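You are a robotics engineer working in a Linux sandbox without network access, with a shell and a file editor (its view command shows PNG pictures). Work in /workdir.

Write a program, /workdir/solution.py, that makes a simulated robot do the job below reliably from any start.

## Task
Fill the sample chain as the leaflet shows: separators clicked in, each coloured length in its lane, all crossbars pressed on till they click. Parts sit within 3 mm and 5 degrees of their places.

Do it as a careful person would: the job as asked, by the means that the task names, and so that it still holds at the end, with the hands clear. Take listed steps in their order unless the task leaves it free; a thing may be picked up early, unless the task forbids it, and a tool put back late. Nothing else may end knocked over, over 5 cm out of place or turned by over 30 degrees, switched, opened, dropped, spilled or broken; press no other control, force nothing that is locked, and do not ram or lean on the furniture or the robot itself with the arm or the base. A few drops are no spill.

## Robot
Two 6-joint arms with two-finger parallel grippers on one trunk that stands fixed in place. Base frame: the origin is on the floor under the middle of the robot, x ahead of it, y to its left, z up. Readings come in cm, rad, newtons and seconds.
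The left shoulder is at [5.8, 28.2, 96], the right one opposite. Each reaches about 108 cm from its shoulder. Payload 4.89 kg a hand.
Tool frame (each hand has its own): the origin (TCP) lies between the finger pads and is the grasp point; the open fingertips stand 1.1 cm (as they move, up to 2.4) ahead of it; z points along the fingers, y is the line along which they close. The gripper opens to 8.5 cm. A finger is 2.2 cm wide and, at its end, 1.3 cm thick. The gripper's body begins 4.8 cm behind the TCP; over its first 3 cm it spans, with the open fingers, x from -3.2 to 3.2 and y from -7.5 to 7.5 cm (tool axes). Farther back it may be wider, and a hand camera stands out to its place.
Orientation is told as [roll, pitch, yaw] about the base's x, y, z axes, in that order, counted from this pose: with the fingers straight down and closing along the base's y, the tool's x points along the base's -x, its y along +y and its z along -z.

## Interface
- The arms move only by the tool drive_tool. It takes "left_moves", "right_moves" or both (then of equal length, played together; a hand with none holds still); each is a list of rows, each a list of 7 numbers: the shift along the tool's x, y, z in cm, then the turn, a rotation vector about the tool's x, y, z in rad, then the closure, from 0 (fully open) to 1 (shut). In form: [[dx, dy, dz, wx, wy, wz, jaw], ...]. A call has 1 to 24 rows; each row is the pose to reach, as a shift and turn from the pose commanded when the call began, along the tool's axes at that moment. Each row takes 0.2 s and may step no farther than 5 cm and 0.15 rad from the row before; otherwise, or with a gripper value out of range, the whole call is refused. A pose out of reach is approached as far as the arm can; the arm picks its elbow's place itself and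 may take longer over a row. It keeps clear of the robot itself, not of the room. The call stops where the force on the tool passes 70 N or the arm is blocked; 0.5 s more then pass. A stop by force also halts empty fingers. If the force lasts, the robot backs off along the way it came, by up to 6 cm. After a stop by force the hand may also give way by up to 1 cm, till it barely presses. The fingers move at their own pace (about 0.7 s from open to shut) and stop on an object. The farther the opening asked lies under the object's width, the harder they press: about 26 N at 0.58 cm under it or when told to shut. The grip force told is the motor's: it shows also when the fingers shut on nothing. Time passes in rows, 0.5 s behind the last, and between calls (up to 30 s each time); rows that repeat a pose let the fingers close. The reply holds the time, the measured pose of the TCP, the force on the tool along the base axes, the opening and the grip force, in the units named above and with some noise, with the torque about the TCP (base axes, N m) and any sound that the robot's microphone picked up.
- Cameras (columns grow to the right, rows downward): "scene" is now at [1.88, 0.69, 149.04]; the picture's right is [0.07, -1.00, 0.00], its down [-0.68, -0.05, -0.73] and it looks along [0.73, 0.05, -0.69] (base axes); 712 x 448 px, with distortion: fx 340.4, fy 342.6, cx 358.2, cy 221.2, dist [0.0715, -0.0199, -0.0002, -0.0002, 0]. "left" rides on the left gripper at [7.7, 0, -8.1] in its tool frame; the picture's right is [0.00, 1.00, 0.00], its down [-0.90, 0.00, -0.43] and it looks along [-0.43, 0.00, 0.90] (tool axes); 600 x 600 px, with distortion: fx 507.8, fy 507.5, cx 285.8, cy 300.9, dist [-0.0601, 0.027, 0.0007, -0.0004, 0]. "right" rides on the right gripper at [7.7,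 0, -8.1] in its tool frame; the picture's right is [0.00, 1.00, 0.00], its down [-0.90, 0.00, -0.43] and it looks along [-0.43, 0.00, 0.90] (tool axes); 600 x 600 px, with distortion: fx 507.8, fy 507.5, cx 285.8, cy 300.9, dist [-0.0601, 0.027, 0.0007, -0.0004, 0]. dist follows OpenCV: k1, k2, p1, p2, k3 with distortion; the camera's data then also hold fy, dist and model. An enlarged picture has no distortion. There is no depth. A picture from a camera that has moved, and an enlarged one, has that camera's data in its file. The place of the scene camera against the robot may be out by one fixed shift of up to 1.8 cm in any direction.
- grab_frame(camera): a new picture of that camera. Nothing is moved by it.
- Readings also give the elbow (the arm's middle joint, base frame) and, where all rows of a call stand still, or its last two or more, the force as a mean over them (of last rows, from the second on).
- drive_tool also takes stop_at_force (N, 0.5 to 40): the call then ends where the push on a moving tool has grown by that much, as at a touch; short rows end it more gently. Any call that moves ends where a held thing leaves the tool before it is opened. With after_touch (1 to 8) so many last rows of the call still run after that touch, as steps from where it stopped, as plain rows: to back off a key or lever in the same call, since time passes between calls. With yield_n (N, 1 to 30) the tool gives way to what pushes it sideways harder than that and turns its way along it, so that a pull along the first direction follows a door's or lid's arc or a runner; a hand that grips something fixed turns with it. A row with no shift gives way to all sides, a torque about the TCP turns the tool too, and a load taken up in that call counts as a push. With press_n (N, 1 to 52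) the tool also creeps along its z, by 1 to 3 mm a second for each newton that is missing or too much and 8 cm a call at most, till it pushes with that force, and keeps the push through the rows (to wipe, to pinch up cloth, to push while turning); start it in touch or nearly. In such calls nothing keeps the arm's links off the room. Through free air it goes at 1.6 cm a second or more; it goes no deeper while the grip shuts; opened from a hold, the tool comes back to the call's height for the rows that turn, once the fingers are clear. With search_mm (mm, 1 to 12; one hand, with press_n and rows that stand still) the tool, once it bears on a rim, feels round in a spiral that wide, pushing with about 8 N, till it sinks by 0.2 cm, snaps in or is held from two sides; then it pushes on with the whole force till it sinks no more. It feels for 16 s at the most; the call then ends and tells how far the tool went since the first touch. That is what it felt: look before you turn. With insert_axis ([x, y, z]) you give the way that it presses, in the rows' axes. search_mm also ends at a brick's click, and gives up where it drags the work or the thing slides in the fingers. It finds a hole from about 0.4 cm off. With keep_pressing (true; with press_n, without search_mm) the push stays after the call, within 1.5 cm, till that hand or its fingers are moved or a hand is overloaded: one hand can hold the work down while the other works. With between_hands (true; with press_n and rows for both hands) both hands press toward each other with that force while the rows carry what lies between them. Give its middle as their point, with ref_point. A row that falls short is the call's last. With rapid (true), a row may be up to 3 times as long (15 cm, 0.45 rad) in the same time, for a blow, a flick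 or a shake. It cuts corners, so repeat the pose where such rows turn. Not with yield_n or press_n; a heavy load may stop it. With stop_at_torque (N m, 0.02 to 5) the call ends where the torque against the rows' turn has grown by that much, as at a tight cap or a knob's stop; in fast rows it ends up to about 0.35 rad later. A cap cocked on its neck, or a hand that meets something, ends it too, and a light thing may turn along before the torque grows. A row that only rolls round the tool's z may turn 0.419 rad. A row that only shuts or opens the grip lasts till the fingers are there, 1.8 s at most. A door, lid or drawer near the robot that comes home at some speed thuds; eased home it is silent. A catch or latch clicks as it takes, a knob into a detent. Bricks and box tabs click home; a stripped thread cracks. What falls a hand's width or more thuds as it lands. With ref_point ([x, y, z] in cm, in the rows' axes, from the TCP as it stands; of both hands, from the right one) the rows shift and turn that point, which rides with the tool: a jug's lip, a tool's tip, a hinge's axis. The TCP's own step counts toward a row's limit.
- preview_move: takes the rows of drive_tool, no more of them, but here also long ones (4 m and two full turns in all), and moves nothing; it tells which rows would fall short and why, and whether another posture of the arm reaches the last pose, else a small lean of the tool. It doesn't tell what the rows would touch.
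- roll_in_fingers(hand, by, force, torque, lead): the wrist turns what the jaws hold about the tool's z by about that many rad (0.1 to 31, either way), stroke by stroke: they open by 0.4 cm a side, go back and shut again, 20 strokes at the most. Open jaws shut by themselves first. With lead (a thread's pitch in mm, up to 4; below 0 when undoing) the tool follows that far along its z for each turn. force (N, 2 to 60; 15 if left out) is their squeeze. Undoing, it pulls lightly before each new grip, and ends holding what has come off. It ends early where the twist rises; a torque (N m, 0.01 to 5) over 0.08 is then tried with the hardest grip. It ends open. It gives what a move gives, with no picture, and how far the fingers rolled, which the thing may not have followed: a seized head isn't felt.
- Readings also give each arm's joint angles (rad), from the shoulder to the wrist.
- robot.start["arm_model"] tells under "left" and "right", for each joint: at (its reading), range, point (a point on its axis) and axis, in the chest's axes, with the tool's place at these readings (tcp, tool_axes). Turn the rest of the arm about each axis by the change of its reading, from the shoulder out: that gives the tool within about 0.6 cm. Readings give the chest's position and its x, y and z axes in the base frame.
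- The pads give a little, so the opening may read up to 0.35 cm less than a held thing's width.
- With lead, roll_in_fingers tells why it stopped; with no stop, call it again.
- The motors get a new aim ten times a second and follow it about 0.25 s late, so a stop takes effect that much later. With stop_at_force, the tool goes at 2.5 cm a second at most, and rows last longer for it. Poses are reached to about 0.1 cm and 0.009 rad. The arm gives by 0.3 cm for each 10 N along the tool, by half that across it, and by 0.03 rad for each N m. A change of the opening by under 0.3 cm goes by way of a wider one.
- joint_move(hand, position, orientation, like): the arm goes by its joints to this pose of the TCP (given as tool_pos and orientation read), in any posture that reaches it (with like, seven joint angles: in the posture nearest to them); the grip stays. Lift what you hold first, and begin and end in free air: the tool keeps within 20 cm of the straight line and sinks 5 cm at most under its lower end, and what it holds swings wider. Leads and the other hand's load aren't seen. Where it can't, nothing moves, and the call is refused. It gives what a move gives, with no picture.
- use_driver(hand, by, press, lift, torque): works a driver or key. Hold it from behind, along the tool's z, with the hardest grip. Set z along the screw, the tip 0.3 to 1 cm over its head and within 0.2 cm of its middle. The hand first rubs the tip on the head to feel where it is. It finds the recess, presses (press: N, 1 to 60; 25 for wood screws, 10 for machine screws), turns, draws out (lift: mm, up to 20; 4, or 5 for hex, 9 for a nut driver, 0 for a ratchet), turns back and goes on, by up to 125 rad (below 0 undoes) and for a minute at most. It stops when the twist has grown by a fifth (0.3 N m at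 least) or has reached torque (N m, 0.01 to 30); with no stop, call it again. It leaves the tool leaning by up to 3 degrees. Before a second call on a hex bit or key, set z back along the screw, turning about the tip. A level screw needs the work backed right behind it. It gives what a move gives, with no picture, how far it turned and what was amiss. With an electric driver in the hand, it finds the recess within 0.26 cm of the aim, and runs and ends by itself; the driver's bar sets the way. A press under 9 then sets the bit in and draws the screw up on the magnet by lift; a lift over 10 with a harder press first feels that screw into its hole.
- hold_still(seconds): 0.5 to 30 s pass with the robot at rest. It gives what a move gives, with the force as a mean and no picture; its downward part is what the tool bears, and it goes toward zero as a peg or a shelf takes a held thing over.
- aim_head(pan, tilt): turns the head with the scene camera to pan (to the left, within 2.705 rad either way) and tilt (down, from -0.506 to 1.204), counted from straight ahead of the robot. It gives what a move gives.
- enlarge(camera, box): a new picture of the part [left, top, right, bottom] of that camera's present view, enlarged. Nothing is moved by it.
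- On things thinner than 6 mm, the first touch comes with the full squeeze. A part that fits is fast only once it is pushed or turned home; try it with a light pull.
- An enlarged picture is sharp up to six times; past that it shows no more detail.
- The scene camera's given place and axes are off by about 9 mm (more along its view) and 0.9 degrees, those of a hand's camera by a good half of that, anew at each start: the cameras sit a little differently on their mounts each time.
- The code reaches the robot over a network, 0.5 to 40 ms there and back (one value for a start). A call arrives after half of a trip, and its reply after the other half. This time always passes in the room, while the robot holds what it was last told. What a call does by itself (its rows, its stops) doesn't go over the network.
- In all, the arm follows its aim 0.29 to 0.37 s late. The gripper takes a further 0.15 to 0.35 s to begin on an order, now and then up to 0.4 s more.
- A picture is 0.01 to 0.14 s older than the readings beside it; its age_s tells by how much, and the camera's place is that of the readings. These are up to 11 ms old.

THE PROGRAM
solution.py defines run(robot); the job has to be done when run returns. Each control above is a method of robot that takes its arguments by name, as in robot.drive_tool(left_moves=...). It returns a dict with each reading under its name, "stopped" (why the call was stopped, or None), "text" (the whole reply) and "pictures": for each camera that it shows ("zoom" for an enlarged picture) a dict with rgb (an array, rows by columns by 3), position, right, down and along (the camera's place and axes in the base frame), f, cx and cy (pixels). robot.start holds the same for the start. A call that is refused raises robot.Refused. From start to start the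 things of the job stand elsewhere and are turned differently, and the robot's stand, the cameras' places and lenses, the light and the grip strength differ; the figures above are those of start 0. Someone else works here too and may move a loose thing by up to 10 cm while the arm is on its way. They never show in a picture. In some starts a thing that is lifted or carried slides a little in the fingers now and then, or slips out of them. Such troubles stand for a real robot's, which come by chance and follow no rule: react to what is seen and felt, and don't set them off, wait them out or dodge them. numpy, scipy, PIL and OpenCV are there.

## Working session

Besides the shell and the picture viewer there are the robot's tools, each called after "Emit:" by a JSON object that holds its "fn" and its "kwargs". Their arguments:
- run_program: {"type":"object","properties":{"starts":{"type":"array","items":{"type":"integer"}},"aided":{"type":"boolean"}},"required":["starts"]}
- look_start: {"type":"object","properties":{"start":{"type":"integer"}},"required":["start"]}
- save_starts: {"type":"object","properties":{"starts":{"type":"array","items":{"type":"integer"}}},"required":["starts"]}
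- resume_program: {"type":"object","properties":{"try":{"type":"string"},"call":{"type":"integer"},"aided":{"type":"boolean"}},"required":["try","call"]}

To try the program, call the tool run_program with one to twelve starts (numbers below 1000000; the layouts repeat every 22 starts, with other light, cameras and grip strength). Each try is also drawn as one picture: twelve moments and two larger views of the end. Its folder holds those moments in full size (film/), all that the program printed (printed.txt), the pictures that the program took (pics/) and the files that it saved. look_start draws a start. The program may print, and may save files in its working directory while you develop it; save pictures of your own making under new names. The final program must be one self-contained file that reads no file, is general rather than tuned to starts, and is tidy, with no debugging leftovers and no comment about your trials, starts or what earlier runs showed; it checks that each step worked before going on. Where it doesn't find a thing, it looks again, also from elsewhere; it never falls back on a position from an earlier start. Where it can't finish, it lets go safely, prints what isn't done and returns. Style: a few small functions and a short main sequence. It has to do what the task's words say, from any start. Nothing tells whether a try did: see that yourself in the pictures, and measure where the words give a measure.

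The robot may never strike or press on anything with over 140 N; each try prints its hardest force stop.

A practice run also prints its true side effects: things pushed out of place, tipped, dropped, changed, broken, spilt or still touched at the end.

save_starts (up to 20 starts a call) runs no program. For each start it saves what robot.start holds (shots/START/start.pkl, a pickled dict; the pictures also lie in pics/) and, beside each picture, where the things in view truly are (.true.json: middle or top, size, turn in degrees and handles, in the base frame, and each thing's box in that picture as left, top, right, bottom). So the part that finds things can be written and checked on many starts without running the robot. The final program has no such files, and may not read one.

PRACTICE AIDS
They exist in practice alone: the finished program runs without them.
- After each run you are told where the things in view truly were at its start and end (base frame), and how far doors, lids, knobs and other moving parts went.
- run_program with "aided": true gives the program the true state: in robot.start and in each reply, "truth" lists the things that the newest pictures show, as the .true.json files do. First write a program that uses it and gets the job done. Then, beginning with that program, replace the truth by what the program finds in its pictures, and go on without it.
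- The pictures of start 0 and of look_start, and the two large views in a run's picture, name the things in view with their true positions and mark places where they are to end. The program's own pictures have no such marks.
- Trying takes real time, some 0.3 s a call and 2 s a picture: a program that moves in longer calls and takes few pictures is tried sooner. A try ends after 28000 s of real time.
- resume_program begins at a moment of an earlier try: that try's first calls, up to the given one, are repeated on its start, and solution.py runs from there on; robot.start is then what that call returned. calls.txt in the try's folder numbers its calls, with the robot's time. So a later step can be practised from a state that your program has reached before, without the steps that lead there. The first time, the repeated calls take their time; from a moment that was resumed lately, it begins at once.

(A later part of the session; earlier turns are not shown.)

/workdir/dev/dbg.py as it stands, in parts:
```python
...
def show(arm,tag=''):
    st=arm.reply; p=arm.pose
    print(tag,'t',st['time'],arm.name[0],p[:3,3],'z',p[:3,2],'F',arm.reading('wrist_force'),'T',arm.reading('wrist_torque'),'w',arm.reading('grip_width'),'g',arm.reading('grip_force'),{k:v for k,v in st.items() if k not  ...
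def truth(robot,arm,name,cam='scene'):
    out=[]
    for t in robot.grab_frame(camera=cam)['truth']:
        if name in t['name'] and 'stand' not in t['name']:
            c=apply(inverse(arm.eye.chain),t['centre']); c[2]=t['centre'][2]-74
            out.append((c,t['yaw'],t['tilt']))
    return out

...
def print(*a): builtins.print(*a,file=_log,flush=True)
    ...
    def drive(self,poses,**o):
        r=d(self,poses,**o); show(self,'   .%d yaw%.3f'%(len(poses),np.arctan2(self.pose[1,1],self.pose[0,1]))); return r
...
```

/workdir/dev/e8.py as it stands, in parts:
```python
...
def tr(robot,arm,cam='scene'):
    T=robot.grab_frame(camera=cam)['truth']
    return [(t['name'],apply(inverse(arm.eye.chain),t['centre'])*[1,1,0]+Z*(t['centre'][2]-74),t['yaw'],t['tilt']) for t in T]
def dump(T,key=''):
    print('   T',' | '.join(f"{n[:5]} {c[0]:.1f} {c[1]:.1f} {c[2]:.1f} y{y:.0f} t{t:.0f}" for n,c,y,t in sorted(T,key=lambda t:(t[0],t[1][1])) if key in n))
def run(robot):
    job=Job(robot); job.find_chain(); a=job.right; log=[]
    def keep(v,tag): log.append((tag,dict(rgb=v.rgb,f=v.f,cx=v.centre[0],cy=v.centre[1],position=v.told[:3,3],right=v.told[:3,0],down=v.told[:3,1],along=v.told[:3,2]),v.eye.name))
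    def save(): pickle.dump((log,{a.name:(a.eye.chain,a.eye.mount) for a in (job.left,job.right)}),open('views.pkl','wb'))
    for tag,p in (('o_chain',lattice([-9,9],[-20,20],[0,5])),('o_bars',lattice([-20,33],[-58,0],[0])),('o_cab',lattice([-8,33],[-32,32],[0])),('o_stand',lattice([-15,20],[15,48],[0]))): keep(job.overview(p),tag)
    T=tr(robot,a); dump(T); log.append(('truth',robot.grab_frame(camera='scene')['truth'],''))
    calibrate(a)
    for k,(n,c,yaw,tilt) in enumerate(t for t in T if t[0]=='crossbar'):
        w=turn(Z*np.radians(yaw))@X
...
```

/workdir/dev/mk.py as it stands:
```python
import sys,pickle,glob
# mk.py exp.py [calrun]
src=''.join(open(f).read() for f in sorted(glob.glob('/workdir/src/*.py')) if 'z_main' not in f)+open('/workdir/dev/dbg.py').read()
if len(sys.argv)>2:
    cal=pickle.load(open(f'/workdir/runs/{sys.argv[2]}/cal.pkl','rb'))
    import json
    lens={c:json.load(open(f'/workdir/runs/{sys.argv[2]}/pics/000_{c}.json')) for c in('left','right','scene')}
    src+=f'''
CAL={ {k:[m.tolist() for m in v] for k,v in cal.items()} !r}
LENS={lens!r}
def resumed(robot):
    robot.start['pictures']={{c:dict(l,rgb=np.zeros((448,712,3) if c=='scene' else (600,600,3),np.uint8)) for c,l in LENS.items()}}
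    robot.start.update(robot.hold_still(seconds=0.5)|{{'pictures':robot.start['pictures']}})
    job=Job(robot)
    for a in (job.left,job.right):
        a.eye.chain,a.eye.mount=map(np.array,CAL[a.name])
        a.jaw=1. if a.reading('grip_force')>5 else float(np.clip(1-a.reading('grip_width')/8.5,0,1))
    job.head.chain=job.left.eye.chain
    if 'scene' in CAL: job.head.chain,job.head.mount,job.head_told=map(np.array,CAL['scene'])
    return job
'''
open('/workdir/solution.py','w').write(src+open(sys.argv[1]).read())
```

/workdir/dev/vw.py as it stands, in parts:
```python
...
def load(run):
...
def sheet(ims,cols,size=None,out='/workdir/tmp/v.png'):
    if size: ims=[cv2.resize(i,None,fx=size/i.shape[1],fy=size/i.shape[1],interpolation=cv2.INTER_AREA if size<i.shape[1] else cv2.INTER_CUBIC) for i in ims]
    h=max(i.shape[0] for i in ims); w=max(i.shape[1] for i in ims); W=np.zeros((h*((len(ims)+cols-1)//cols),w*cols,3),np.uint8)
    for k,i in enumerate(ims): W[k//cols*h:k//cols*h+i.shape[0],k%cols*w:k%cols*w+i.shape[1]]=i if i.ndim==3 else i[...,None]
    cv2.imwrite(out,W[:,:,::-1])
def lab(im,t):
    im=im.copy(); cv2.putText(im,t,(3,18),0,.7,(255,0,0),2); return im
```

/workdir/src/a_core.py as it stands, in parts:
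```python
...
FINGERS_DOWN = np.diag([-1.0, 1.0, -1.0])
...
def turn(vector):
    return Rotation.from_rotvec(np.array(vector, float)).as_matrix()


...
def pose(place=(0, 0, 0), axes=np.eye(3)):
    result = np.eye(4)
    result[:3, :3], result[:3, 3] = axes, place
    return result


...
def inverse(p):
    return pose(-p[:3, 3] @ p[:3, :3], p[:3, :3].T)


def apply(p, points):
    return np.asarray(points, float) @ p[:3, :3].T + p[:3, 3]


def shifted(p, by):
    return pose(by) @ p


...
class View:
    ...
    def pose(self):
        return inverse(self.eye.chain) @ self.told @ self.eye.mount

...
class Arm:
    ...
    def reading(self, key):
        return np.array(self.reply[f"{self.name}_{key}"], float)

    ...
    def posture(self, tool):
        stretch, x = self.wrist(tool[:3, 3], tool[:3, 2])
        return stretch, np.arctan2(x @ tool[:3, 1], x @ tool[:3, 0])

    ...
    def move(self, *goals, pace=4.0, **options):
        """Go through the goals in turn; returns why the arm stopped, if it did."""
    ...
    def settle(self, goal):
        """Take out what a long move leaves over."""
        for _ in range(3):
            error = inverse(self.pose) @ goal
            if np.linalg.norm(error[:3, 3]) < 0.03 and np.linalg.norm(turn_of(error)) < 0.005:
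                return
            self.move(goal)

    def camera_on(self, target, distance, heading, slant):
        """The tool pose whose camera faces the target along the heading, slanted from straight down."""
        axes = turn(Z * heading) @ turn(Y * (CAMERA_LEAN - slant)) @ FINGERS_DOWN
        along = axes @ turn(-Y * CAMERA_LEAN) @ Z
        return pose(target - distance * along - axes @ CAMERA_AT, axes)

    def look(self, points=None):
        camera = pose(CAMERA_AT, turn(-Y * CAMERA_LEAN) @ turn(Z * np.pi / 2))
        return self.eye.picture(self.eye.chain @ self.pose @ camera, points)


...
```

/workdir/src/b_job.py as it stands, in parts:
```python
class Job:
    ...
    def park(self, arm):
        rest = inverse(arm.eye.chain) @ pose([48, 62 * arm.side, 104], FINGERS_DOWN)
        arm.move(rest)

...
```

View /workdir/tmp/v.png

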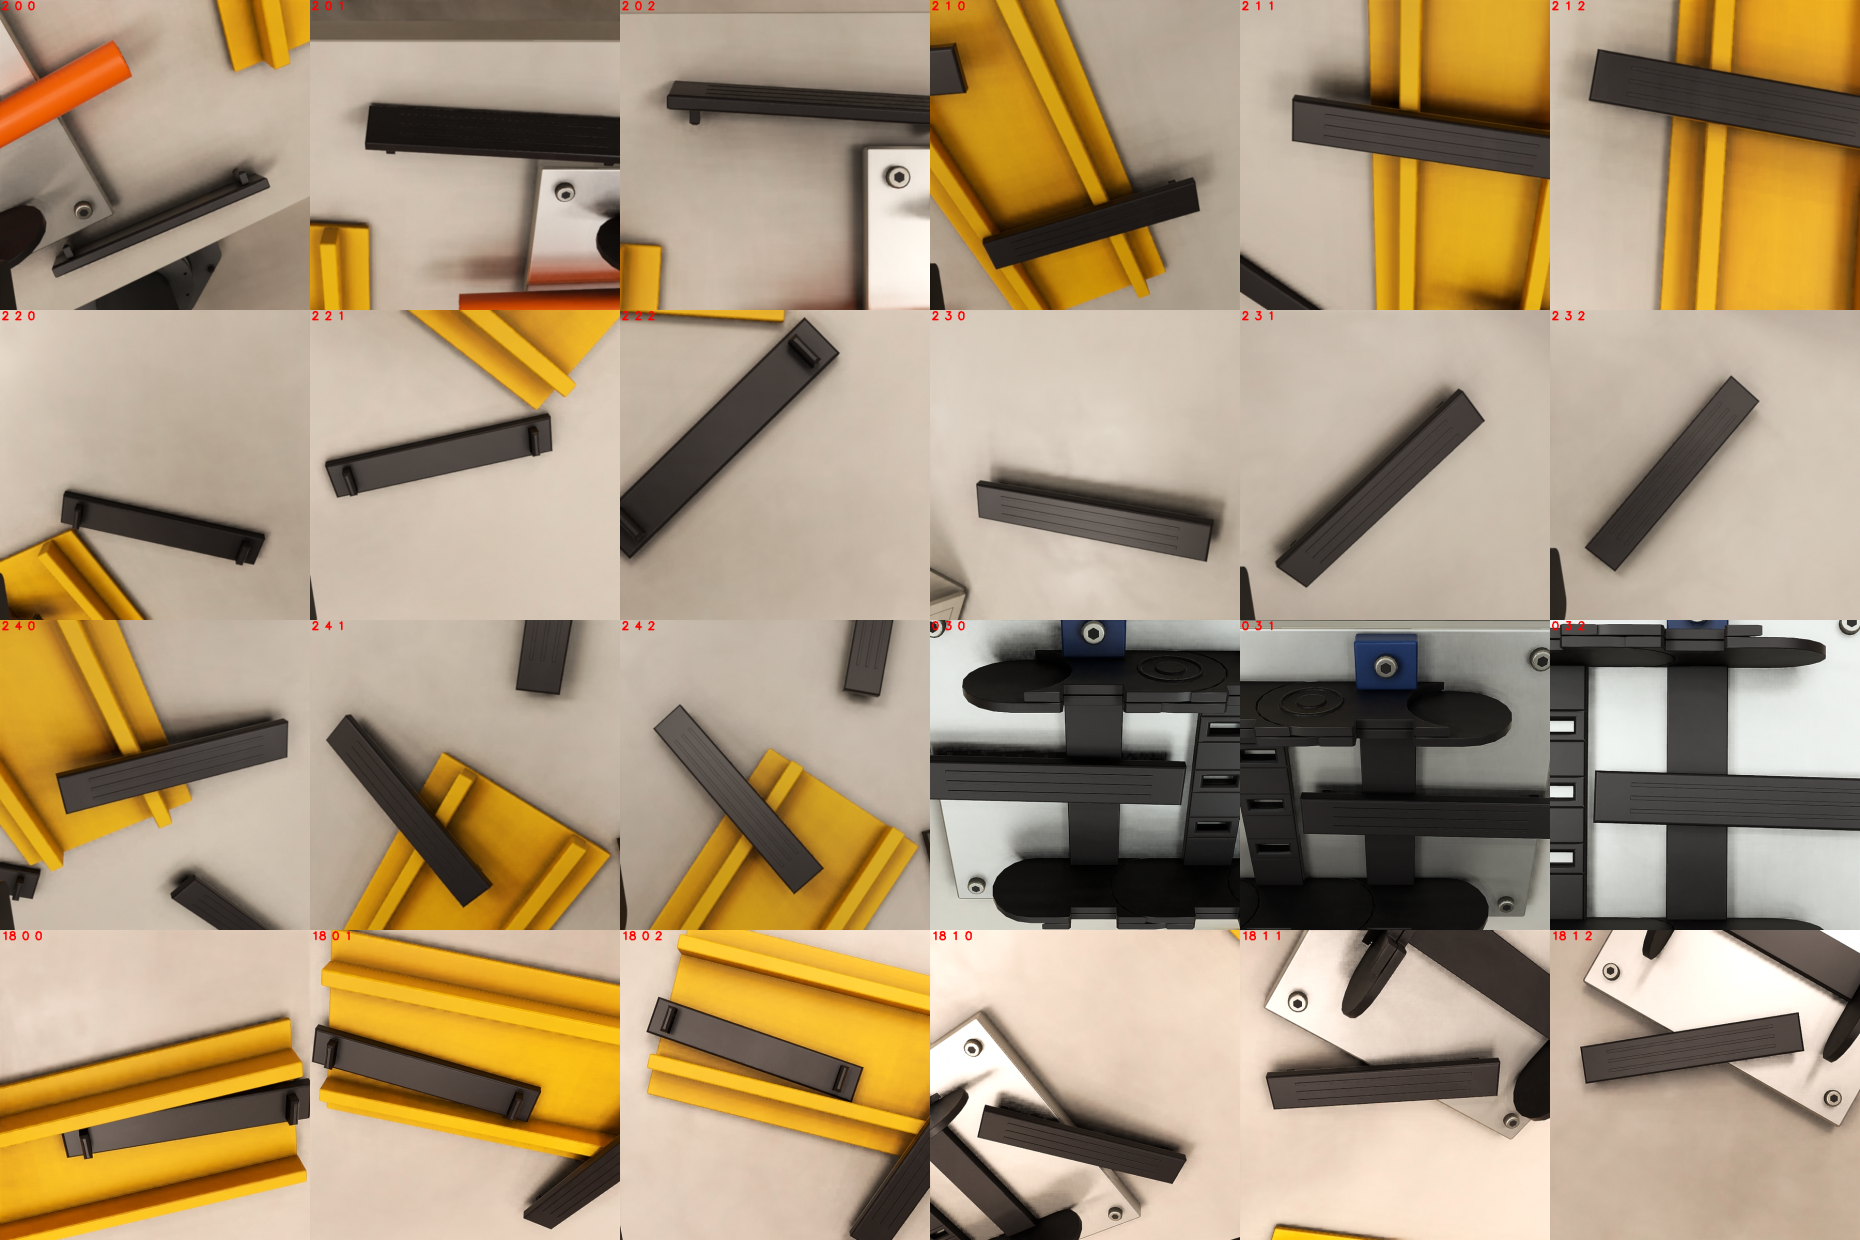

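```bash
cd /workdir
python3 - <<'E'
s=open('/workdir/dev/e8.py').read()
head=s[:s.index('def run(robot)')]
open('/workdir/dev/dbg.py','a').write(head[head.index('def tr('):])
open('/workdir/dev/vant.py','w').write(head[:head.index('def tr(')])
E
cat dev/vant.py > dev/e9.py; cat >> dev/e9.py <<'E'
def run(robot):
    job=resumed(robot); a=job.left; b=job.right
    a.move(shifted(a.pose,Z*5))
    # outline
    for yaw,jaws in ((np.pi/2,(0,.45,.76,1.)),(0,(.76,))):
        t=pose([-10,14,16],turn(Z*yaw)@FINGERS_DOWN); a.move(t,t)
        if yaw:
            v=b.camera_on(np.array([-10,14,23.]),38,np.pi/2,1.05); b.move(shifted(v,-Y*15),v,v)
        for j in jaws:
            a.jaw=j; a.move(t,t,t); w=b.look(); pickle.dump((w.rgb,w.pose,w.f,w.centre,a.pose,a.reading('grip_width')),open(f'hand_{yaw:.0f}_{j}.pkl','wb'))
    job.park(a); a.jaw=0
    # drag a bar by a fingertip
    T=tr(robot,b); dump(T,'crossbar')
    for c,tl,by,F in (((85.0,-41.6),0,(-6,0,0),3),((98.7,-33.7),.75,(-3,-8,0),3)):
        p=apply(inverse(b.eye.chain),[*c,74+1.3]); p[2]=1.3
        ax=turn(Y*-tl)@FINGERS_DOWN
        if tl: ax=turn(Y*-tl)@turn(Z*np.pi)@turn(Z*np.pi)@FINGERS_DOWN
        low=ax@[1.1*np.sign(-ax[2,0]) if tl else 0,0,2.42]
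        g=pose(p-low,ax); b.jaw=1.; print('reach',b.posture(g))
        b.move(shifted(g,Z*10),shifted(g,Z*1)); b.move(shifted(g,-Z*.5),pace=.2,stop_at_force=F); show(b,'touch')
        n=b.pose; b.move(shifted(n,np.array(by)-Z*.15),pace=.7); show(b,'dragged'); b.move(shifted(b.pose,Z*8)); dump(tr(robot,b,'right'),'crossbar')
    job.park(b)
    # lay separators flat and stand them up again
    T=tr(robot,a); seps=[t for t in T if t[0]=='separator']
    for k,(n,c,yaw,tilt) in enumerate(seps[:3]):
        yaw=np.radians(yaw+90); yaw=(yaw+np.pi/2)%np.pi-np.pi/2
        p=pose([c[0],c[1],2.3],turn(Z*yaw)); g=p@pose([0,0,2.4],FINGERS_DOWN)
        a.jaw=1-3.2/8.5; a.move(shifted(g,Z*10),shifted(g,Z*2.5)); a.move(g,stop_at_force=6); a.jaw=1.; a.move(a.pose,a.pose,a.pose)
        grip=inverse(p)@a.pose; grip[1,3]=0
        q=pose([-8+7*k,47,1.6]); t=q@grip
        a.move(shifted(g,Z*6),shifted(t,Z*7),shifted(t,Z*.7)); a.move(shifted(t,-Z*.3),pace=.1,stop_at_force=1.5); show(a,'stand')
        if k==2: a.move(shifted(a.pose,Z*1.5)@pose(axes=turn(Y*.5)))
        a.jaw=1-3.2/8.5; a.move(a.pose,a.pose); a.move(shifted(t,Z*7)); a.look(); dump(tr(robot,a,'left'),'separator')
    # cable
    T=tr(robot,a)
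    for name,x,r in (('green',4.2,.6),):
        n,c,yaw,tilt=next(t for t in T if name in t[0]); p=pose(c,turn(Z*(np.radians(yaw)%np.pi-np.pi/2)))
        g=p@pose([0,0,2.05],turn(Z*np.pi/2)@FINGERS_DOWN); t=pose([x,0,5.45])@inverse(p)@g
        a.jaw=1-2.2/8.5; a.move(shifted(g,Z*10),shifted(g,Z*2)); a.move(g,stop_at_force=6); a.jaw=1.; a.move(a.pose,a.pose,a.pose)
        a.move(shifted(g,Z*6),shifted(t,Z*2),shifted(t,Z*.5)); a.settle(t); a.jaw=1-2.2/8.5; a.move(a.pose,a.pose); a.move(shifted(t,Z*5)); a.jaw=1.
        for dx,dy in ((-.4,0),(-.3,0),(.3,0),(0,1.),(0,-.5)):
            n,c,yaw,tilt=next(t for t in tr(robot,a,'left') if name in t[0]); print('cable',c,yaw,tilt,'want',dx,dy)
            g=pose([min(c[0],3.8-max(0,2*dx)),0,1.6+2*r+2.42],FINGERS_DOWN)
            a.move(shifted(g,Z*4),shifted(g,Z*.6)); a.move(shifted(g,-Z*.4),pace=.1,stop_at_force=2); show(a,'touch')
            a.move(shifted(a.pose,[2*dx,dy,-.08]),pace=.15); show(a,'moved'); a.move(shifted(a.pose,Z*1),shifted(a.pose,Z*7),pace=1)
        dump(tr(robot,a,'left'),name)
E
python3 dev/mk.py dev/e9.py 006_start16; sed -n 28,36p runs/006_start16/calls.txt | cut -c1-100; tail -5 runs/006_start16/calls.txt | cut -c1-100
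```

```text
28 52.5 s enlarge
29 54.8 s drive_tool
30 54.8 s enlarge
31 59.6 s drive_tool
32 59.6 s enlarge
33 59.6 s enlarge
34 60.9 s drive_tool
35 62.4 s drive_tool
36 63.4 s drive_tool
38 65.7 s drive_tool
39 67.0 s drive_tool
40 68.2 s drive_tool
41 69.3 s drive_tool
42 70.9 s drive_tool
```

Emit:
{"fn": "resume_program", "kwargs": {"try": "006_start16", "call": 31, "aided": true}}

```text
start 16: the program ran to its end; ended at 201 s after 95 calls; force stops 0; side effects: none; picture: runs/012_start16/film.png
truly, at the start (base frame, cm): orange servo cable sample middle [92.3, 4.1, 76.2], turned -95.0 degrees; blue air hose sample middle [99.5, 3.5, 76.0], turned -95.0 degrees; grey control cable sample middle [95.9, 3.8, 76.1], turned -95.0 degrees; green encoder cable sample middle [88.7, 4.5, 76.0], turned -95.0 degrees; separator middle [65.6, 35.3, 76.3], turned -82.0 degrees; separator middle [66.4, 29.8, 76.3], turned -82.0 degrees; separator middle [70.1, 36.0, 76.3], turned -82.0 degrees; separator middle [70.9, 30.4, 76.3], turned -82.0 degrees; separator middle [74.5, 36.6, 76.3], turned -82.0 degrees; separator middle [75.3, 31.1, 76.3], turned -82.0 degrees; crossbar middle [64.2, -35.8, 74.6], turned 16.0 degrees; crossbar middle [92.7, -28.3, 74.9], turned -179.0 degrees; crossbar middle [85.0, -41.6, 74.6], turned -97.0 degrees; crossbar middle [98.7, -33.7, 74.6], turned -20.0 degrees; crossbar middle [64.6, -22.4, 74.6], turned -148.0 degrees; separator stand middle [70.5, 33.2, 74.6], turned -82.0 degrees
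truly, at the end (base frame, cm): orange servo cable sample middle [92.3, 4.1, 76.2], turned -95.0 degrees; blue air hose sample middle [99.5, 3.5, 76.0], turned -95.0 degrees; grey control cable sample middle [95.9, 3.8, 76.1], turned -95.0 degrees; green encoder cable sample middle [77.5, 0.5, 76.2], turned -90.0 degrees; separator middle [72.4, 46.9, 75.6], turned -90.0 degrees; separator middle [80.3, 46.9, 74.3], turned -46.0 degrees; separator middle [74.5, 36.6, 76.3], turned -82.0 degrees; crossbar middle [64.2, -35.8, 74.6], turned 16.0 degrees; crossbar middle [92.7, -28.3, 74.9], turned -179.0 degrees; crossbar middle [82.4, -41.7, 74.6], turned -97.0 degrees; crossbar middle [97.2, -38.7, 74.6], turned -19.0 degrees; crossbar middle [64.6, -22.4, 74.6], turned -148.0 degrees; cable rest middle [94.0, 4.0, 75.0], turned -95.0 degrees; crossbar stand middle [80.0, -30.0, 74.9], turned -90.0 degrees; separator stand middle [70.5, 33.2, 74.6], turned -82.0 degrees; leaflet middle [118.5, 4.2, 87.3], turned -103.0 degrees
```

```bash
cd /workdir && sed -E 's/T \[[^]]*\] //' runs/012_start16/log.txt | cut -c1-260; python3 - <<'E'
exec(open('dev/vw.py').read())
ims=[]
for f in sorted(glob.glob('runs/012_start16/hand_*.pkl')):
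    rgb,cp,ff,cc,tp,w=pickle.load(open(f,'rb'))
    side='hand_0' in f
    A,B=np.meshgrid(np.arange(-9 if not side else -7,9 if not side else 14,.04),np.arange(-19,3.5,.04))
    P=np.stack([A*side,A*(not side),B],-1)
    q=apply(inverse(cp)@tp,P); uv=(q[...,:2]/q[...,2:]*ff+cc).astype(np.float32)
    im=cv2.remap(rgb,uv[...,0],uv[...,1],1); im=(255*(im/255.)**.55).astype(np.uint8).copy()
    for t in range(-20,15):
        x=int(round((t-A[0,0])/.04)); y=int(round((t-B[0,0])/.04))
        if 0<=x<im.shape[1]: im[::5,x]=(255,0,0); cv2.putText(im,str(t),(x,10),0,.35,(0,0,255))
        if 0<=y<im.shape[0]: im[y,::5]=(255,0,0); cv2.putText(im,str(t),(0,y),0,.35,(0,0,255))
    ims.append(lab(im,'   w%.1f'%w))
sheet(ims,3)
E
```

```text
   T cross 11.2 -41.8 0.6 y-97 t0 | cross -9.5 -35.8 0.6 y16 t0 | cross 25.0 -33.9 0.6 y-20 t0 | cross 19.0 -28.5 0.9 y-179 t66 | cross -9.1 -22.4 0.6 y-148 t0
reach (np.float64(68.12253919120275), np.float64(0.1714538665466369))
touch t 91.5 r [ 11.311 -41.713   3.806] z [ 0.002 -0.002 -1.   ] F [ 0.  -0.4  0.6] w 0.0 g 24.3  stopped in row 7 (right hand): the force on the tool changed
dragged t 94.0 r [  5.282 -41.636   3.806] z [ 0.004 -0.002 -1.   ] F [ 0.4 -0.5  3.6] w 0.0 g 24.1  
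   T cross 8.6 -41.8 0.6 y-97 t0 | cross -9.5 -35.8 0.6 y16 t0 | cross 25.0 -33.9 0.6 y-20 t0 | cross 19.0 -28.5 0.9 y-179 t66 | cross -9.1 -22.4 0.6 y-148 t0 | cross 6.3 -30.1 0.9 y-90 t0
reach (np.float64(67.71118668368143), np.float64(0.05529049560562428))
touch t 99.9 r [ 24.09  -33.871   3.916] z [ 0.685 -0.003 -0.729] F [1.2 0.1 0.5] w 0.0 g 22.3  stopped in row 8 (right hand): the force on the tool changed
dragged t 103.1 r [ 21.031 -41.793   3.896] z [ 0.687 -0.002 -0.726] F [0.7 1.3 4.7] w 0.0 g 22.7  
   T cross 8.6 -41.8 0.6 y-97 t0 | cross 23.4 -38.9 0.6 y-19 t0 | cross -9.5 -35.8 0.6 y16 t0 | cross 19.0 -28.5 0.9 y-179 t66 | cross -9.1 -22.4 0.6 y-148 t0 | cross 6.3 -30.1 0.9 y-90 t0
stand t 118.3 l [-7.908 46.983  4.045] z [ 0.    -0.002 -1.   ] F [-0.6 -0.4  0.4] w 1.99 g 31.7  stopped in row 9 (left hand): the force on the tool changed 
   T separ -7.0 29.9 2.3 y-82 t0 | separ -2.5 30.4 2.3 y-82 t0 | separ 1.9 31.1 2.3 y-82 t0 | separ -3.3 36.0 2.3 y-82 t0 | separ 1.2 36.6 2.3 y-82 t0 | separ -7.9 47.0 1.6 y-89 t0 | separ -2.9 33.2 0.6 y-82 t0
stand t 131.5 l [-0.978 46.923  3.955] z [ 0.003  0.002 -1.   ] F [ 0.  -0.2  1. ] w 2.01 g 31.6  stopped in row 10 (left hand): the force on the tool changed
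   T separ -2.5 30.4 2.3 y-82 t0 | separ 1.9 31.1 2.3 y-82 t0 | separ -3.3 36.0 2.3 y-82 t0 | separ 1.2 36.6 2.3 y-82 t0 | separ -0.9 46.9 1.6 y-90 t0 | separ -7.9 47.0 1.6 y-89 t0 | separ -2.9 33.2 0.6 y-82 t0
stand t 143.8 l [ 5.942 46.984  3.995] z [-0.001  0.004 -1.   ] F [-0.2 -0.5 -0.1] w 2.01 g 31.6  stopped in row 10 (left hand): the force on the tool changed
   T separ -2.5 30.4 2.3 y-82 t0 | separ 1.9 31.1 2.3 y-82 t0 | separ 1.2 36.6 2.3 y-82 t0 | separ 7.0 46.9 0.3 y-46 t94 | separ -0.9 46.9 1.6 y-90 t0 | separ -7.9 47.0 1.6 y-89 t0 | separ -2.9 33.2 0.6 y-82 t0
cable [4.342 0.002 2.2  ] -90.0 45 want -0.4 0
touch t 168.9 l [ 3.802 -0.015  5.135] z [-0.002  0.002 -1.   ] F [-0.3  0.1  0.7] w 0.01 g 25.4  stopped in row 10 (left hand): the force on the tool changed
moved t 170.8 l [3.013 0.01  5.155] z [-0.002  0.002 -1.   ] F [-0.4  1.4  3. ] w 0.01 g 22.0  
cable [4.142 0.003 2.2  ] -90.0 23 want -0.3 0
touch t 176.4 l [ 3.812 -0.035  5.135] z [-0.002 -0.    -1.   ] F [-0.1  0.5  0.2] w 0.01 g 26.1  stopped in row 10 (left hand): the force on the tool changed
moved t 178.0 l [ 3.212 -0.051  5.145] z [ 0.  0. -1.] F [0.8 0.  1.8] w 0.01 g 21.8  
cable [3.843 0.005 2.2  ] -90.0 0 want 0.3 0
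touch t 183.7 l [ 3.192 -0.001  5.125] z [-0.002 -0.    -1.   ] F [-1.  -0.2 -0.5] w 0.01 g 25.7  stopped in row 10 (left hand): the force on the tool changed
moved t 185.4 l [3.743 0.005 5.155] z [ 0.  0. -1.] F [-0.6 -0.1  2.1] w 0.01 g 22.0  
cable [3.843 0.005 2.2  ] -90.0 0 want 0 1.0
touch t 191.3 l [ 3.822 -0.045  5.105] z [ 0.002  0.002 -1.   ] F [ 0.2 -0.4  0.2] w 0.01 g 26.0  stopped in row 11 (left hand): the force on the tool changed
moved t 193.3 l [3.818 0.965 5.125] z [ 0.004  0.    -1.   ] F [ 0.3 -1.4  2.4] w 0.01 g 21.7  
cable [3.945 0.504 2.2  ] -90.0 0 want 0 -0.5
touch t 197.6 l [3.923 0.004 7.035] z [ 0.    -0.016 -1.   ] F [-4.4  1.5  4.9] w 0.01 g 24.9  stopped in row 3 (left hand): the force on the tool changed 
moved t 199.0 l [ 3.932 -0.026  7.055] z [-0.002  0.002 -1.   ] F [-4.8 13.8  6.8] w 0.01 g 26.0  
   T green 3.9 0.5 2.2 y-90 t0
```

View /workdir/tmp/v.png

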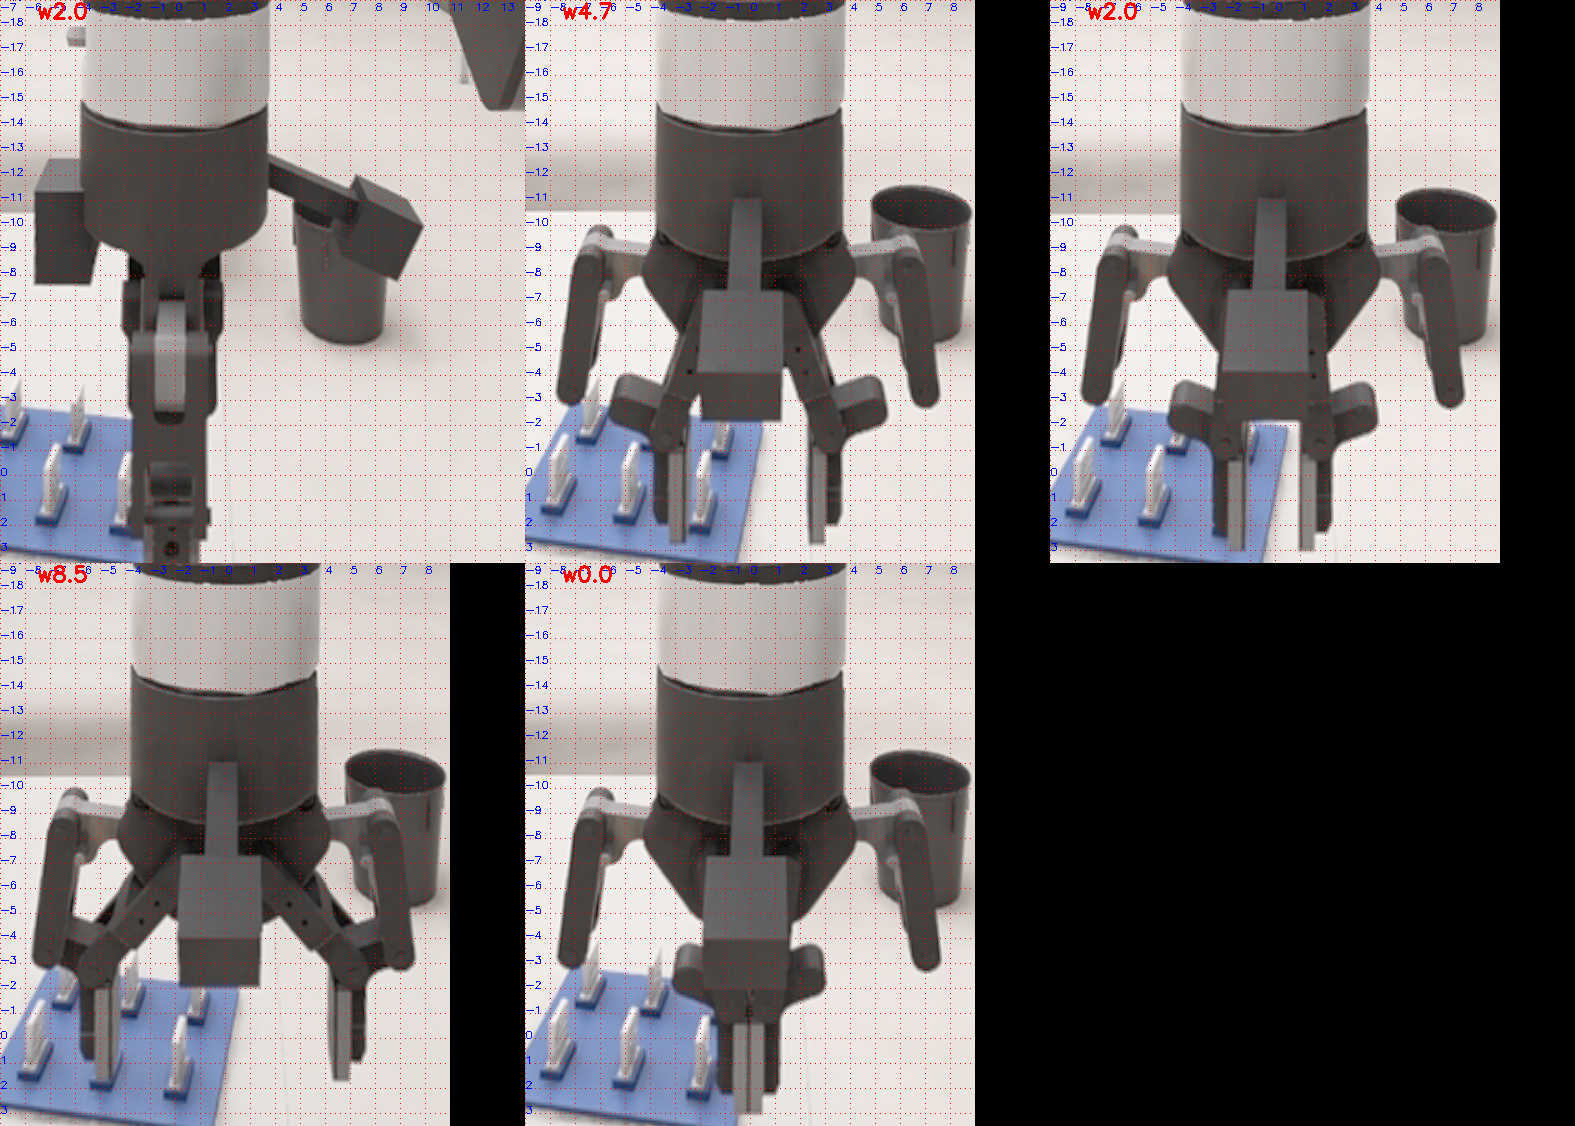

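```bash
cd /workdir
cat > dev/e10.py <<'E'
def run(robot):
    job=resumed(robot); a=job.left; b=job.right
    a.move(shifted(a.pose,Z*5)); name='green'; r=.6
    def cab(): 
        n,c,yaw,tilt=next(t for t in tr(robot,a,'left' if a.pose[2,3]<14 else 'scene') if name in t[0]); print('   cable',c,yaw,tilt); return pose(c,turn(Z*(np.radians(yaw)%np.pi-np.pi/2)))
    job.park(a); p=cab()
    for k in range(15):
        g=p@pose([0,0,2.05],turn(Z*np.pi/2)@FINGERS_DOWN); t=pose([0,0,5.4])@inverse(p)@g
        a.jaw=1-2.2/8.5; a.move(shifted(g,Z*7),shifted(g,Z*1)); a.move(g); a.jaw=1. if k%3<2 else 1-.95/8.5; a.move(a.pose,a.pose,a.pose)
        a.move(shifted(g,Z*5),shifted(t,Z*.5)); a.settle(t); 
        if k%3==1: a.jaw=1-1.1/8.5; a.move(a.pose,a.pose,a.pose)
        show(a,'mode%d'%(k%3)); cab(); a.jaw=1-1.8/8.5; a.move(a.pose,a.pose); a.move(shifted(t,Z*3)); p=cab()
    a.jaw=1.
    for F,dx in ((2,.3),(2,-.3),(5,.3),(5,-.3),(5,.3),(5,-.45),(9,.3),(9,-.3),(9,.45)):
        c=p[:3,3]; print('want',F,dx)
        g=pose([c[0]-dx/2,0,1.6+2*r+2.42],FINGERS_DOWN)
        a.move(shifted(g,Z*4),shifted(g,Z*.6)); a.move(shifted(g,-Z*.4),pace=.1,stop_at_force=2)
        n=shifted(a.pose,-Z*F*.03); m=shifted(n,[2*dx,0,0]); a.move(n,n,m,m,pace=.15); show(a,'moved'); a.move(shifted(a.pose,Z*1),shifted(a.pose,Z*5),pace=1); p=cab()
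E
python3 dev/mk.py dev/e10.py 006_start16
```

```text
(no output)
```

Emit:
{"fn": "resume_program", "kwargs": {"try": "006_start16", "call": 31, "aided": true}}

```text
start 16: the program ran to its end; ended at 300 s after 219 calls; force stops 0; side effects: none; picture: runs/013_start16/film.png
truly, at the start (base frame, cm): orange servo cable sample middle [92.3, 4.1, 76.2], turned -95.0 degrees; blue air hose sample middle [99.5, 3.5, 76.0], turned -95.0 degrees; grey control cable sample middle [95.9, 3.8, 76.1], turned -95.0 degrees; green encoder cable sample middle [88.7, 4.5, 76.0], turned -95.0 degrees; separator middle [65.6, 35.3, 76.3], turned -82.0 degrees; separator middle [66.4, 29.8, 76.3], turned -82.0 degrees; separator middle [70.1, 36.0, 76.3], turned -82.0 degrees; separator middle [70.9, 30.4, 76.3], turned -82.0 degrees; separator middle [74.5, 36.6, 76.3], turned -82.0 degrees; separator middle [75.3, 31.1, 76.3], turned -82.0 degrees; crossbar middle [64.2, -35.8, 74.6], turned 16.0 degrees; crossbar middle [92.7, -28.3, 74.9], turned -179.0 degrees; crossbar middle [85.0, -41.6, 74.6], turned -97.0 degrees; crossbar middle [98.7, -33.7, 74.6], turned -20.0 degrees; crossbar middle [64.6, -22.4, 74.6], turned -148.0 degrees; separator stand middle [70.5, 33.2, 74.6], turned -82.0 degrees
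truly, at the end (base frame, cm): orange servo cable sample middle [92.3, 4.1, 76.2], turned -95.0 degrees; blue air hose sample middle [99.5, 3.5, 76.0], turned -95.0 degrees; grey control cable sample middle [95.9, 3.8, 76.1], turned -95.0 degrees; green encoder cable sample middle [73.7, 0.2, 76.2], turned -90.0 degrees; crossbar middle [64.2, -35.8, 74.6], turned 16.0 degrees; crossbar middle [92.7, -28.3, 74.9], turned -179.0 degrees; crossbar middle [85.0, -41.6, 74.6], turned -97.0 degrees; crossbar middle [98.7, -33.7, 74.6], turned -20.0 degrees; crossbar middle [64.6, -22.4, 74.6], turned -148.0 degrees; cable rest middle [94.1, 4.0, 75.0], turned -95.0 degrees; crossbar stand middle [80.0, -30.0, 74.9], turned -90.0 degrees; leaflet middle [118.5, 4.2, 87.3], turned -103.0 degrees
```

```bash
cd /workdir && sed -E 's/T \[[^]]*\] //' runs/013_start16/log.txt | cut -c1-160
```

```text
   cable [15.168  4.44   2.   ] -95.0 0
mode0 t 76.6 l [-0.038 -0.043  7.445] z [-0.002 -0.003 -1.   ] F [ 0.6  0.  -0.1] w 1.19 g 31.9  
   cable [-0.059 -0.173  5.3  ] -90.0 1
   cable [-0.059 -0.173  2.2  ] -89.0 0
mode1 t 88.4 l [0.003 0.047 7.465] z [ 0.002  0.005 -1.   ] F [1.  0.1 0.1] w 1.06 g 0.1  
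   cable [0.043 0.027 2.2  ] -90.0 0
   cable [0.043 0.027 2.2  ] -90.0 0
mode2 t 98.1 l [-0.038 -0.023  7.535] z [ 0.001 -0.004 -1.   ] F [-0.3 -0.3 -0.6] w 1.17 g 7.4  
   cable [-0.057  0.027  5.5  ] -90.0 1
   cable [0.043 0.027 2.2  ] -90.0 0
mode0 t 108.0 l [-0.017  0.017  7.495] z [ 0.002  0.005 -1.   ] F [ 0.7  1.  -0.6] w 1.15 g 31.9  
   cable [-0.057  0.127  5.4  ] -90.0 0
   cable [0.043 0.127 2.2  ] -90.0 0
mode1 t 119.8 l [-0.008 -0.003  7.475] z [ 0.007  0.005 -1.   ] F [0.3 0.2 0.8] w 1.04 g 0.0  
   cable [0.343 0.025 2.2  ] -91.0 45
   cable [0.343 0.025 2.2  ] -91.0 45
mode2 t 129.7 l [-0.078 -0.113  7.405] z [ 0.001  0.003 -1.   ] F [ 0.  -0.2 -1. ] w 1.16 g 7.7  
   cable [-0.058 -0.073  5.3  ] -90.0 46
   cable [ 0.042 -0.073  2.2  ] -90.0 45
mode0 t 139.8 l [-0.018 -0.003  7.425] z [ 0.003 -0.003 -1.   ] F [ 0.9  0.3 -2.1] w 1.15 g 31.6  
   cable [-0.057  0.027  5.4  ] -90.0 44
   cable [-0.057  0.027  2.2  ] -91.0 45
mode1 t 152.2 l [0.023 0.037 7.465] z [ 0.002  0.004 -1.   ] F [-0.4 -0.5 -0.2] w 1.07 g 0.1  
   cable [-0.058 -0.073  2.2  ] -90.0 45
   cable [-0.058 -0.073  2.2  ] -90.0 45
mode2 t 162.2 l [0.013 0.027 7.345] z [ 0.002  0.003 -1.   ] F [-0.4 -0.3 -0.5] w 1.15 g 7.7  
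   cable [0.043 0.027 5.3  ] -90.0 45
   cable [ 0.142 -0.074  2.2  ] -89.0 67
mode0 t 171.9 l [-0.038 -0.063  7.415] z [ 0.005 -0.    -1.   ] F [ 0.1 -0.6 -0.6] w 1.15 g 32.1  
   cable [-0.057  0.027  5.4  ] -90.0 67
   cable [-0.057  0.027  2.2  ] -90.0 67
mode1 t 183.9 l [0.063 0.027 7.485] z [ 0.005  0.002 -1.   ] F [-0.3 -0.4 -0.5] w 1.01 g 0.0  
   cable [-0.557  0.03   2.2  ] -93.0 67
   cable [-0.557  0.03   2.2  ] -93.0 67
mode2 t 193.0 l [ 0.012 -0.013  7.435] z [-0.    -0.002 -1.   ] F [-0.4  0.2 -0.6] w 1.16 g 7.4  
   cable [-0.058 -0.073  5.3  ] -90.0 67
   cable [ 0.042 -0.073  2.2  ] -90.0 67
mode0 t 202.9 l [-0.018 -0.053  7.505] z [-0.    -0.002 -1.   ] F [-0.2  0.6 -0.2] w 1.15 g 31.9  
   cable [ 0.042 -0.073  5.4  ] -90.0 68
   cable [-0.058 -0.073  2.2  ] -90.0 67
mode1 t 215.8 l [-0.078 -0.013  7.425] z [ 0.002  0.005 -1.   ] F [ 1.1 -0.5  0.4] w 1.04 g 0.1  
   cable [-0.058 -0.073  2.2  ] -90.0 67
   cable [-0.058 -0.073  2.2  ] -90.0 67
mode2 t 226.6 l [-0.058 -0.023  7.415] z [-0.003  0.005 -1.   ] F [-0.2  0.2 -0.5] w 1.12 g 6.8  
   cable [-0.058 -0.073  5.3  ] -90.0 68
   cable [-0.058 -0.073  2.2  ] -90.0 67
want 2 0.3
moved t 237.2 l [0.373 0.045 5.155] z [-0.002 -0.002 -1.   ] F [-0.4 -0.7  4. ] w 0.0 g 21.8  
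   cable [0.143 0.026 2.2  ] -90.0 90
want 2 -0.3
moved t 244.7 l [-0.267  0.049  5.145] z [ 0.002  0.007 -1.   ] F [-0.1  0.5  2.8] w 0.0 g 26.0  
   cable [-0.057  0.127  2.2  ] -90.0 67
want 5 0.3
moved t 251.9 l [ 0.372 -0.015  5.145] z [-0.    -0.002 -1.   ] F [ 0.  -0.9  3.3] w 0.0 g 22.2  
   cable [0.143 0.126 2.2  ] -90.0 90
want 5 -0.3
moved t 259.5 l [-0.208 -0.022  5.145] z [ 0.002 -0.002 -1.   ] F [0.4 1.4 5.1] w 0.0 g 22.4  
   cable [-0.057  0.127  2.2  ] -90.0 67
want 5 0.3
moved t 267.1 l [0.473 0.024 5.145] z [-0.     0.003 -1.   ] F [-0.7  1.3  3.5] w 0.0 g 22.1  
   cable [0.143 0.126 2.2  ] -90.0 90
want 5 -0.45
moved t 275.0 l [-0.557  0.08   5.155] z [ 0.002 -0.003 -1.   ] F [0.6 0.2 3.8] w 0.0 g 26.5  
   cable [-0.356  0.229  2.2  ] -90.0 45
want 9 0.3
moved t 282.3 l [ 0.272 -0.025  5.175] z [-0.001 -0.003 -1.   ] F [-0.2 -1.5  6. ] w 0.0 g 21.6  
   cable [-0.156  0.228  2.2  ] -90.0 67
want 9 -0.3
moved t 290.0 l [-0.507  0.03   5.145] z [ 0.003 -0.    -1.   ] F [ 0.6 -1.1  5.9] w 0.0 g 21.8  
   cable [-0.356  0.229  2.2  ] -90.0 45
want 9 0.45
moved t 298.1 l [ 0.352 -0.025  5.145] z [ 0.003 -0.    -1.   ] F [ 0.6 -0.1  3.9] w 0.0 g 22.4  
   cable [0.144 0.226 2.2  ] -90.0 90
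```

```bash
cd /workdir
cat > dev/e11.py <<'E'
def run(robot):
    job=resumed(robot); a=job.right; l=job.left
    l.move(shifted(l.pose,Z*5)); job.park(l)
    def grip_at(off,tl,flip,depth=.62,turned=0):
        ax=turn(X*turned)@turn(Y*tl)@turn(Z*flip)@FINGERS_DOWN
        back=2.42+(1.1*abs(np.sin(tl))-depth+.3)/np.cos(tl)
        return pose(np.array([off,0,-.3])-back*ax[:,2],ax)
    def pick(c,yaw,grip):
        b=inverse(a.eye.chain)@pose([*c,73.87+1.3],turn(Z*np.radians((yaw+180)%180-90))); g=b@grip; print('posture',a.posture(g))
        a.jaw=1-3.0/8.5; a.move(shifted(g,Z*12),shifted(g,Z*1.5)); a.move(g,stop_at_force=6); a.settle(g); a.jaw=1.; a.move(a.pose,a.pose,a.pose); show(a,'shut')
        grip=inverse(b)@a.pose; grip[1,3]=0; a.move(shifted(g,Z*8)); return grip
    def seat(a,grip,link,off,F=20):
        t=pose([off[0],link+off[1],5.0])@grip
        a.move(shifted(t,Z*6),shifted(t,Z*2)); a.look(); a.move(shifted(t,Z*1.0)); a.settle(shifted(t,Z*1.0))
        a.drive([a.pose]*4,press_n=F,search_mm=4,insert_axis=(a.pose[:3,:3].T@-Z).tolist()); show(a,'search'); print('  rel',(a.pose@inverse(grip))[:3,3]-[0,link,5],a.reply['stopped'])
        a.jaw=1-3.0/8.5; a.move(a.pose,a.pose); a.move(shifted(t,Z*8)); a.look()
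        print([t for t in truth(robot,a,'crossbar',a.name) if abs(t[0][1]-link)<2])
    seat(a,pick((64.2,-35.8),16,grip_at(0,0,0)),-11.2,(0,.25))
    seat(a,pick((64.6,-22.4),-148,grip_at(0,0,0)),-5.6,(.35,0))
    seat(a,pick((85.0,-41.6),-97,grip_at(0,-.55,0)),0,(.1,.1))
    grip=pick((98.7,-33.7),-20,grip_at(-3.2,-.6,0))
    B=pose([-3,-12,15],np.column_stack([-Z,-X,-Y])*[1,1,1]); 
    if np.linalg.det(B[:3,:3])<0: B[:3,1]*=-1
    G=B@grip; print('giver',G,a.posture(G))
    a.move(shifted(G,Z*3-Y*10),G); a.settle(G); show(a,'offer'); B=a.pose@inverse(grip)
    Rs=[B@grip_at(0.3,-.45,f,.9,np.pi) for f in (0,np.pi)]; print([l.posture(R) for R in Rs])
    R=min(Rs,key=lambda R:abs(l.posture(R)[1])); l.jaw=1-3.6/8.5
    l.move(R@pose([0,0,-18])+0,R@pose([0,0,-7])); show(l,'near'); l.look(); a.look(); robot.enlarge(camera='scene',box=[270,150,510,300])
    l.move(R@pose([0,0,-2.5])); show(l,'nearer'); l.move(R,stop_at_force=6); show(l,'at'); l.settle(R); l.jaw=1.; l.move(l.pose,l.pose,l.pose); show(l,'shut'); print(l.reply['text']); robot.enlarge(camera='scene',box=[270,150,510,300])
    grip=inverse(B)@l.pose; grip[1,3]=0
    a.reply=l.reply; a.jaw=1-3.6/8.5; a.move(a.pose,a.pose); a.move(a.pose@pose([0,0,-6])); show(a,'gone'); job.park(a); l.reply=a.reply; l.look(); show(l,'holding')
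    for f in (0,np.pi):
        t=pose([0,11.2,8],turn(Z*f)@turn(X*np.pi))@grip; print(l.posture(t),t[:3,2])
        if t[0,2]>0: break
    l.move(shifted(t,Z*5),t); show(l,'over'); l.look(); print(truth(robot,l,'crossbar','left'))
E
python3 dev/mk.py dev/e11.py 006_start16
```

```text
(no output)
```

Emit:
{"fn": "resume_program", "kwargs": {"try": "006_start16", "call": 31, "aided": true}}

```text
start 16: the program ran to its end; ended at 201 s after 86 calls; force stops 0; side effects: crossbar is still touched; picture: runs/014_start16/film.png
truly, at the start (base frame, cm): orange servo cable sample middle [92.3, 4.1, 76.2], turned -95.0 degrees; blue air hose sample middle [99.5, 3.5, 76.0], turned -95.0 degrees; grey control cable sample middle [95.9, 3.8, 76.1], turned -95.0 degrees; green encoder cable sample middle [88.7, 4.5, 76.0], turned -95.0 degrees; separator middle [65.6, 35.3, 76.3], turned -82.0 degrees; separator middle [66.4, 29.8, 76.3], turned -82.0 degrees; separator middle [70.1, 36.0, 76.3], turned -82.0 degrees; separator middle [70.9, 30.4, 76.3], turned -82.0 degrees; separator middle [74.5, 36.6, 76.3], turned -82.0 degrees; separator middle [75.3, 31.1, 76.3], turned -82.0 degrees; crossbar middle [64.2, -35.8, 74.6], turned 16.0 degrees; crossbar middle [92.7, -28.3, 74.9], turned -179.0 degrees; crossbar middle [85.0, -41.6, 74.6], turned -97.0 degrees; crossbar middle [98.7, -33.7, 74.6], turned -20.0 degrees; crossbar middle [64.6, -22.4, 74.6], turned -148.0 degrees; separator stand middle [70.5, 33.2, 74.6], turned -82.0 degrees
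truly, at the end (base frame, cm): orange servo cable sample middle [92.3, 4.1, 76.2], turned -95.0 degrees; blue air hose sample middle [99.5, 3.5, 76.0], turned -95.0 degrees; grey control cable sample middle [95.9, 3.8, 76.1], turned -95.0 degrees; green encoder cable sample middle [88.7, 4.5, 76.0], turned -95.0 degrees; separator middle [65.6, 35.3, 76.3], turned -82.0 degrees; separator middle [66.4, 29.8, 76.3], turned -82.0 degrees; separator middle [70.1, 36.0, 76.3], turned -82.0 degrees; separator middle [70.9, 30.4, 76.3], turned -82.0 degrees; separator middle [74.5, 36.6, 76.3], turned -82.0 degrees; separator middle [75.3, 31.1, 76.3], turned -82.0 degrees; crossbar middle [73.5, -11.2, 78.5], turned 90.0 degrees; crossbar middle [92.7, -28.3, 74.9], turned -179.0 degrees; crossbar middle [73.5, 0.0, 78.4], turned -90.0 degrees; crossbar middle [73.9, 11.2, 82.7], turned 90.0 degrees; crossbar middle [73.8, -5.6, 78.7], turned -90.0 degrees; separator stand middle [70.5, 33.2, 74.6], turned -82.0 degrees
```

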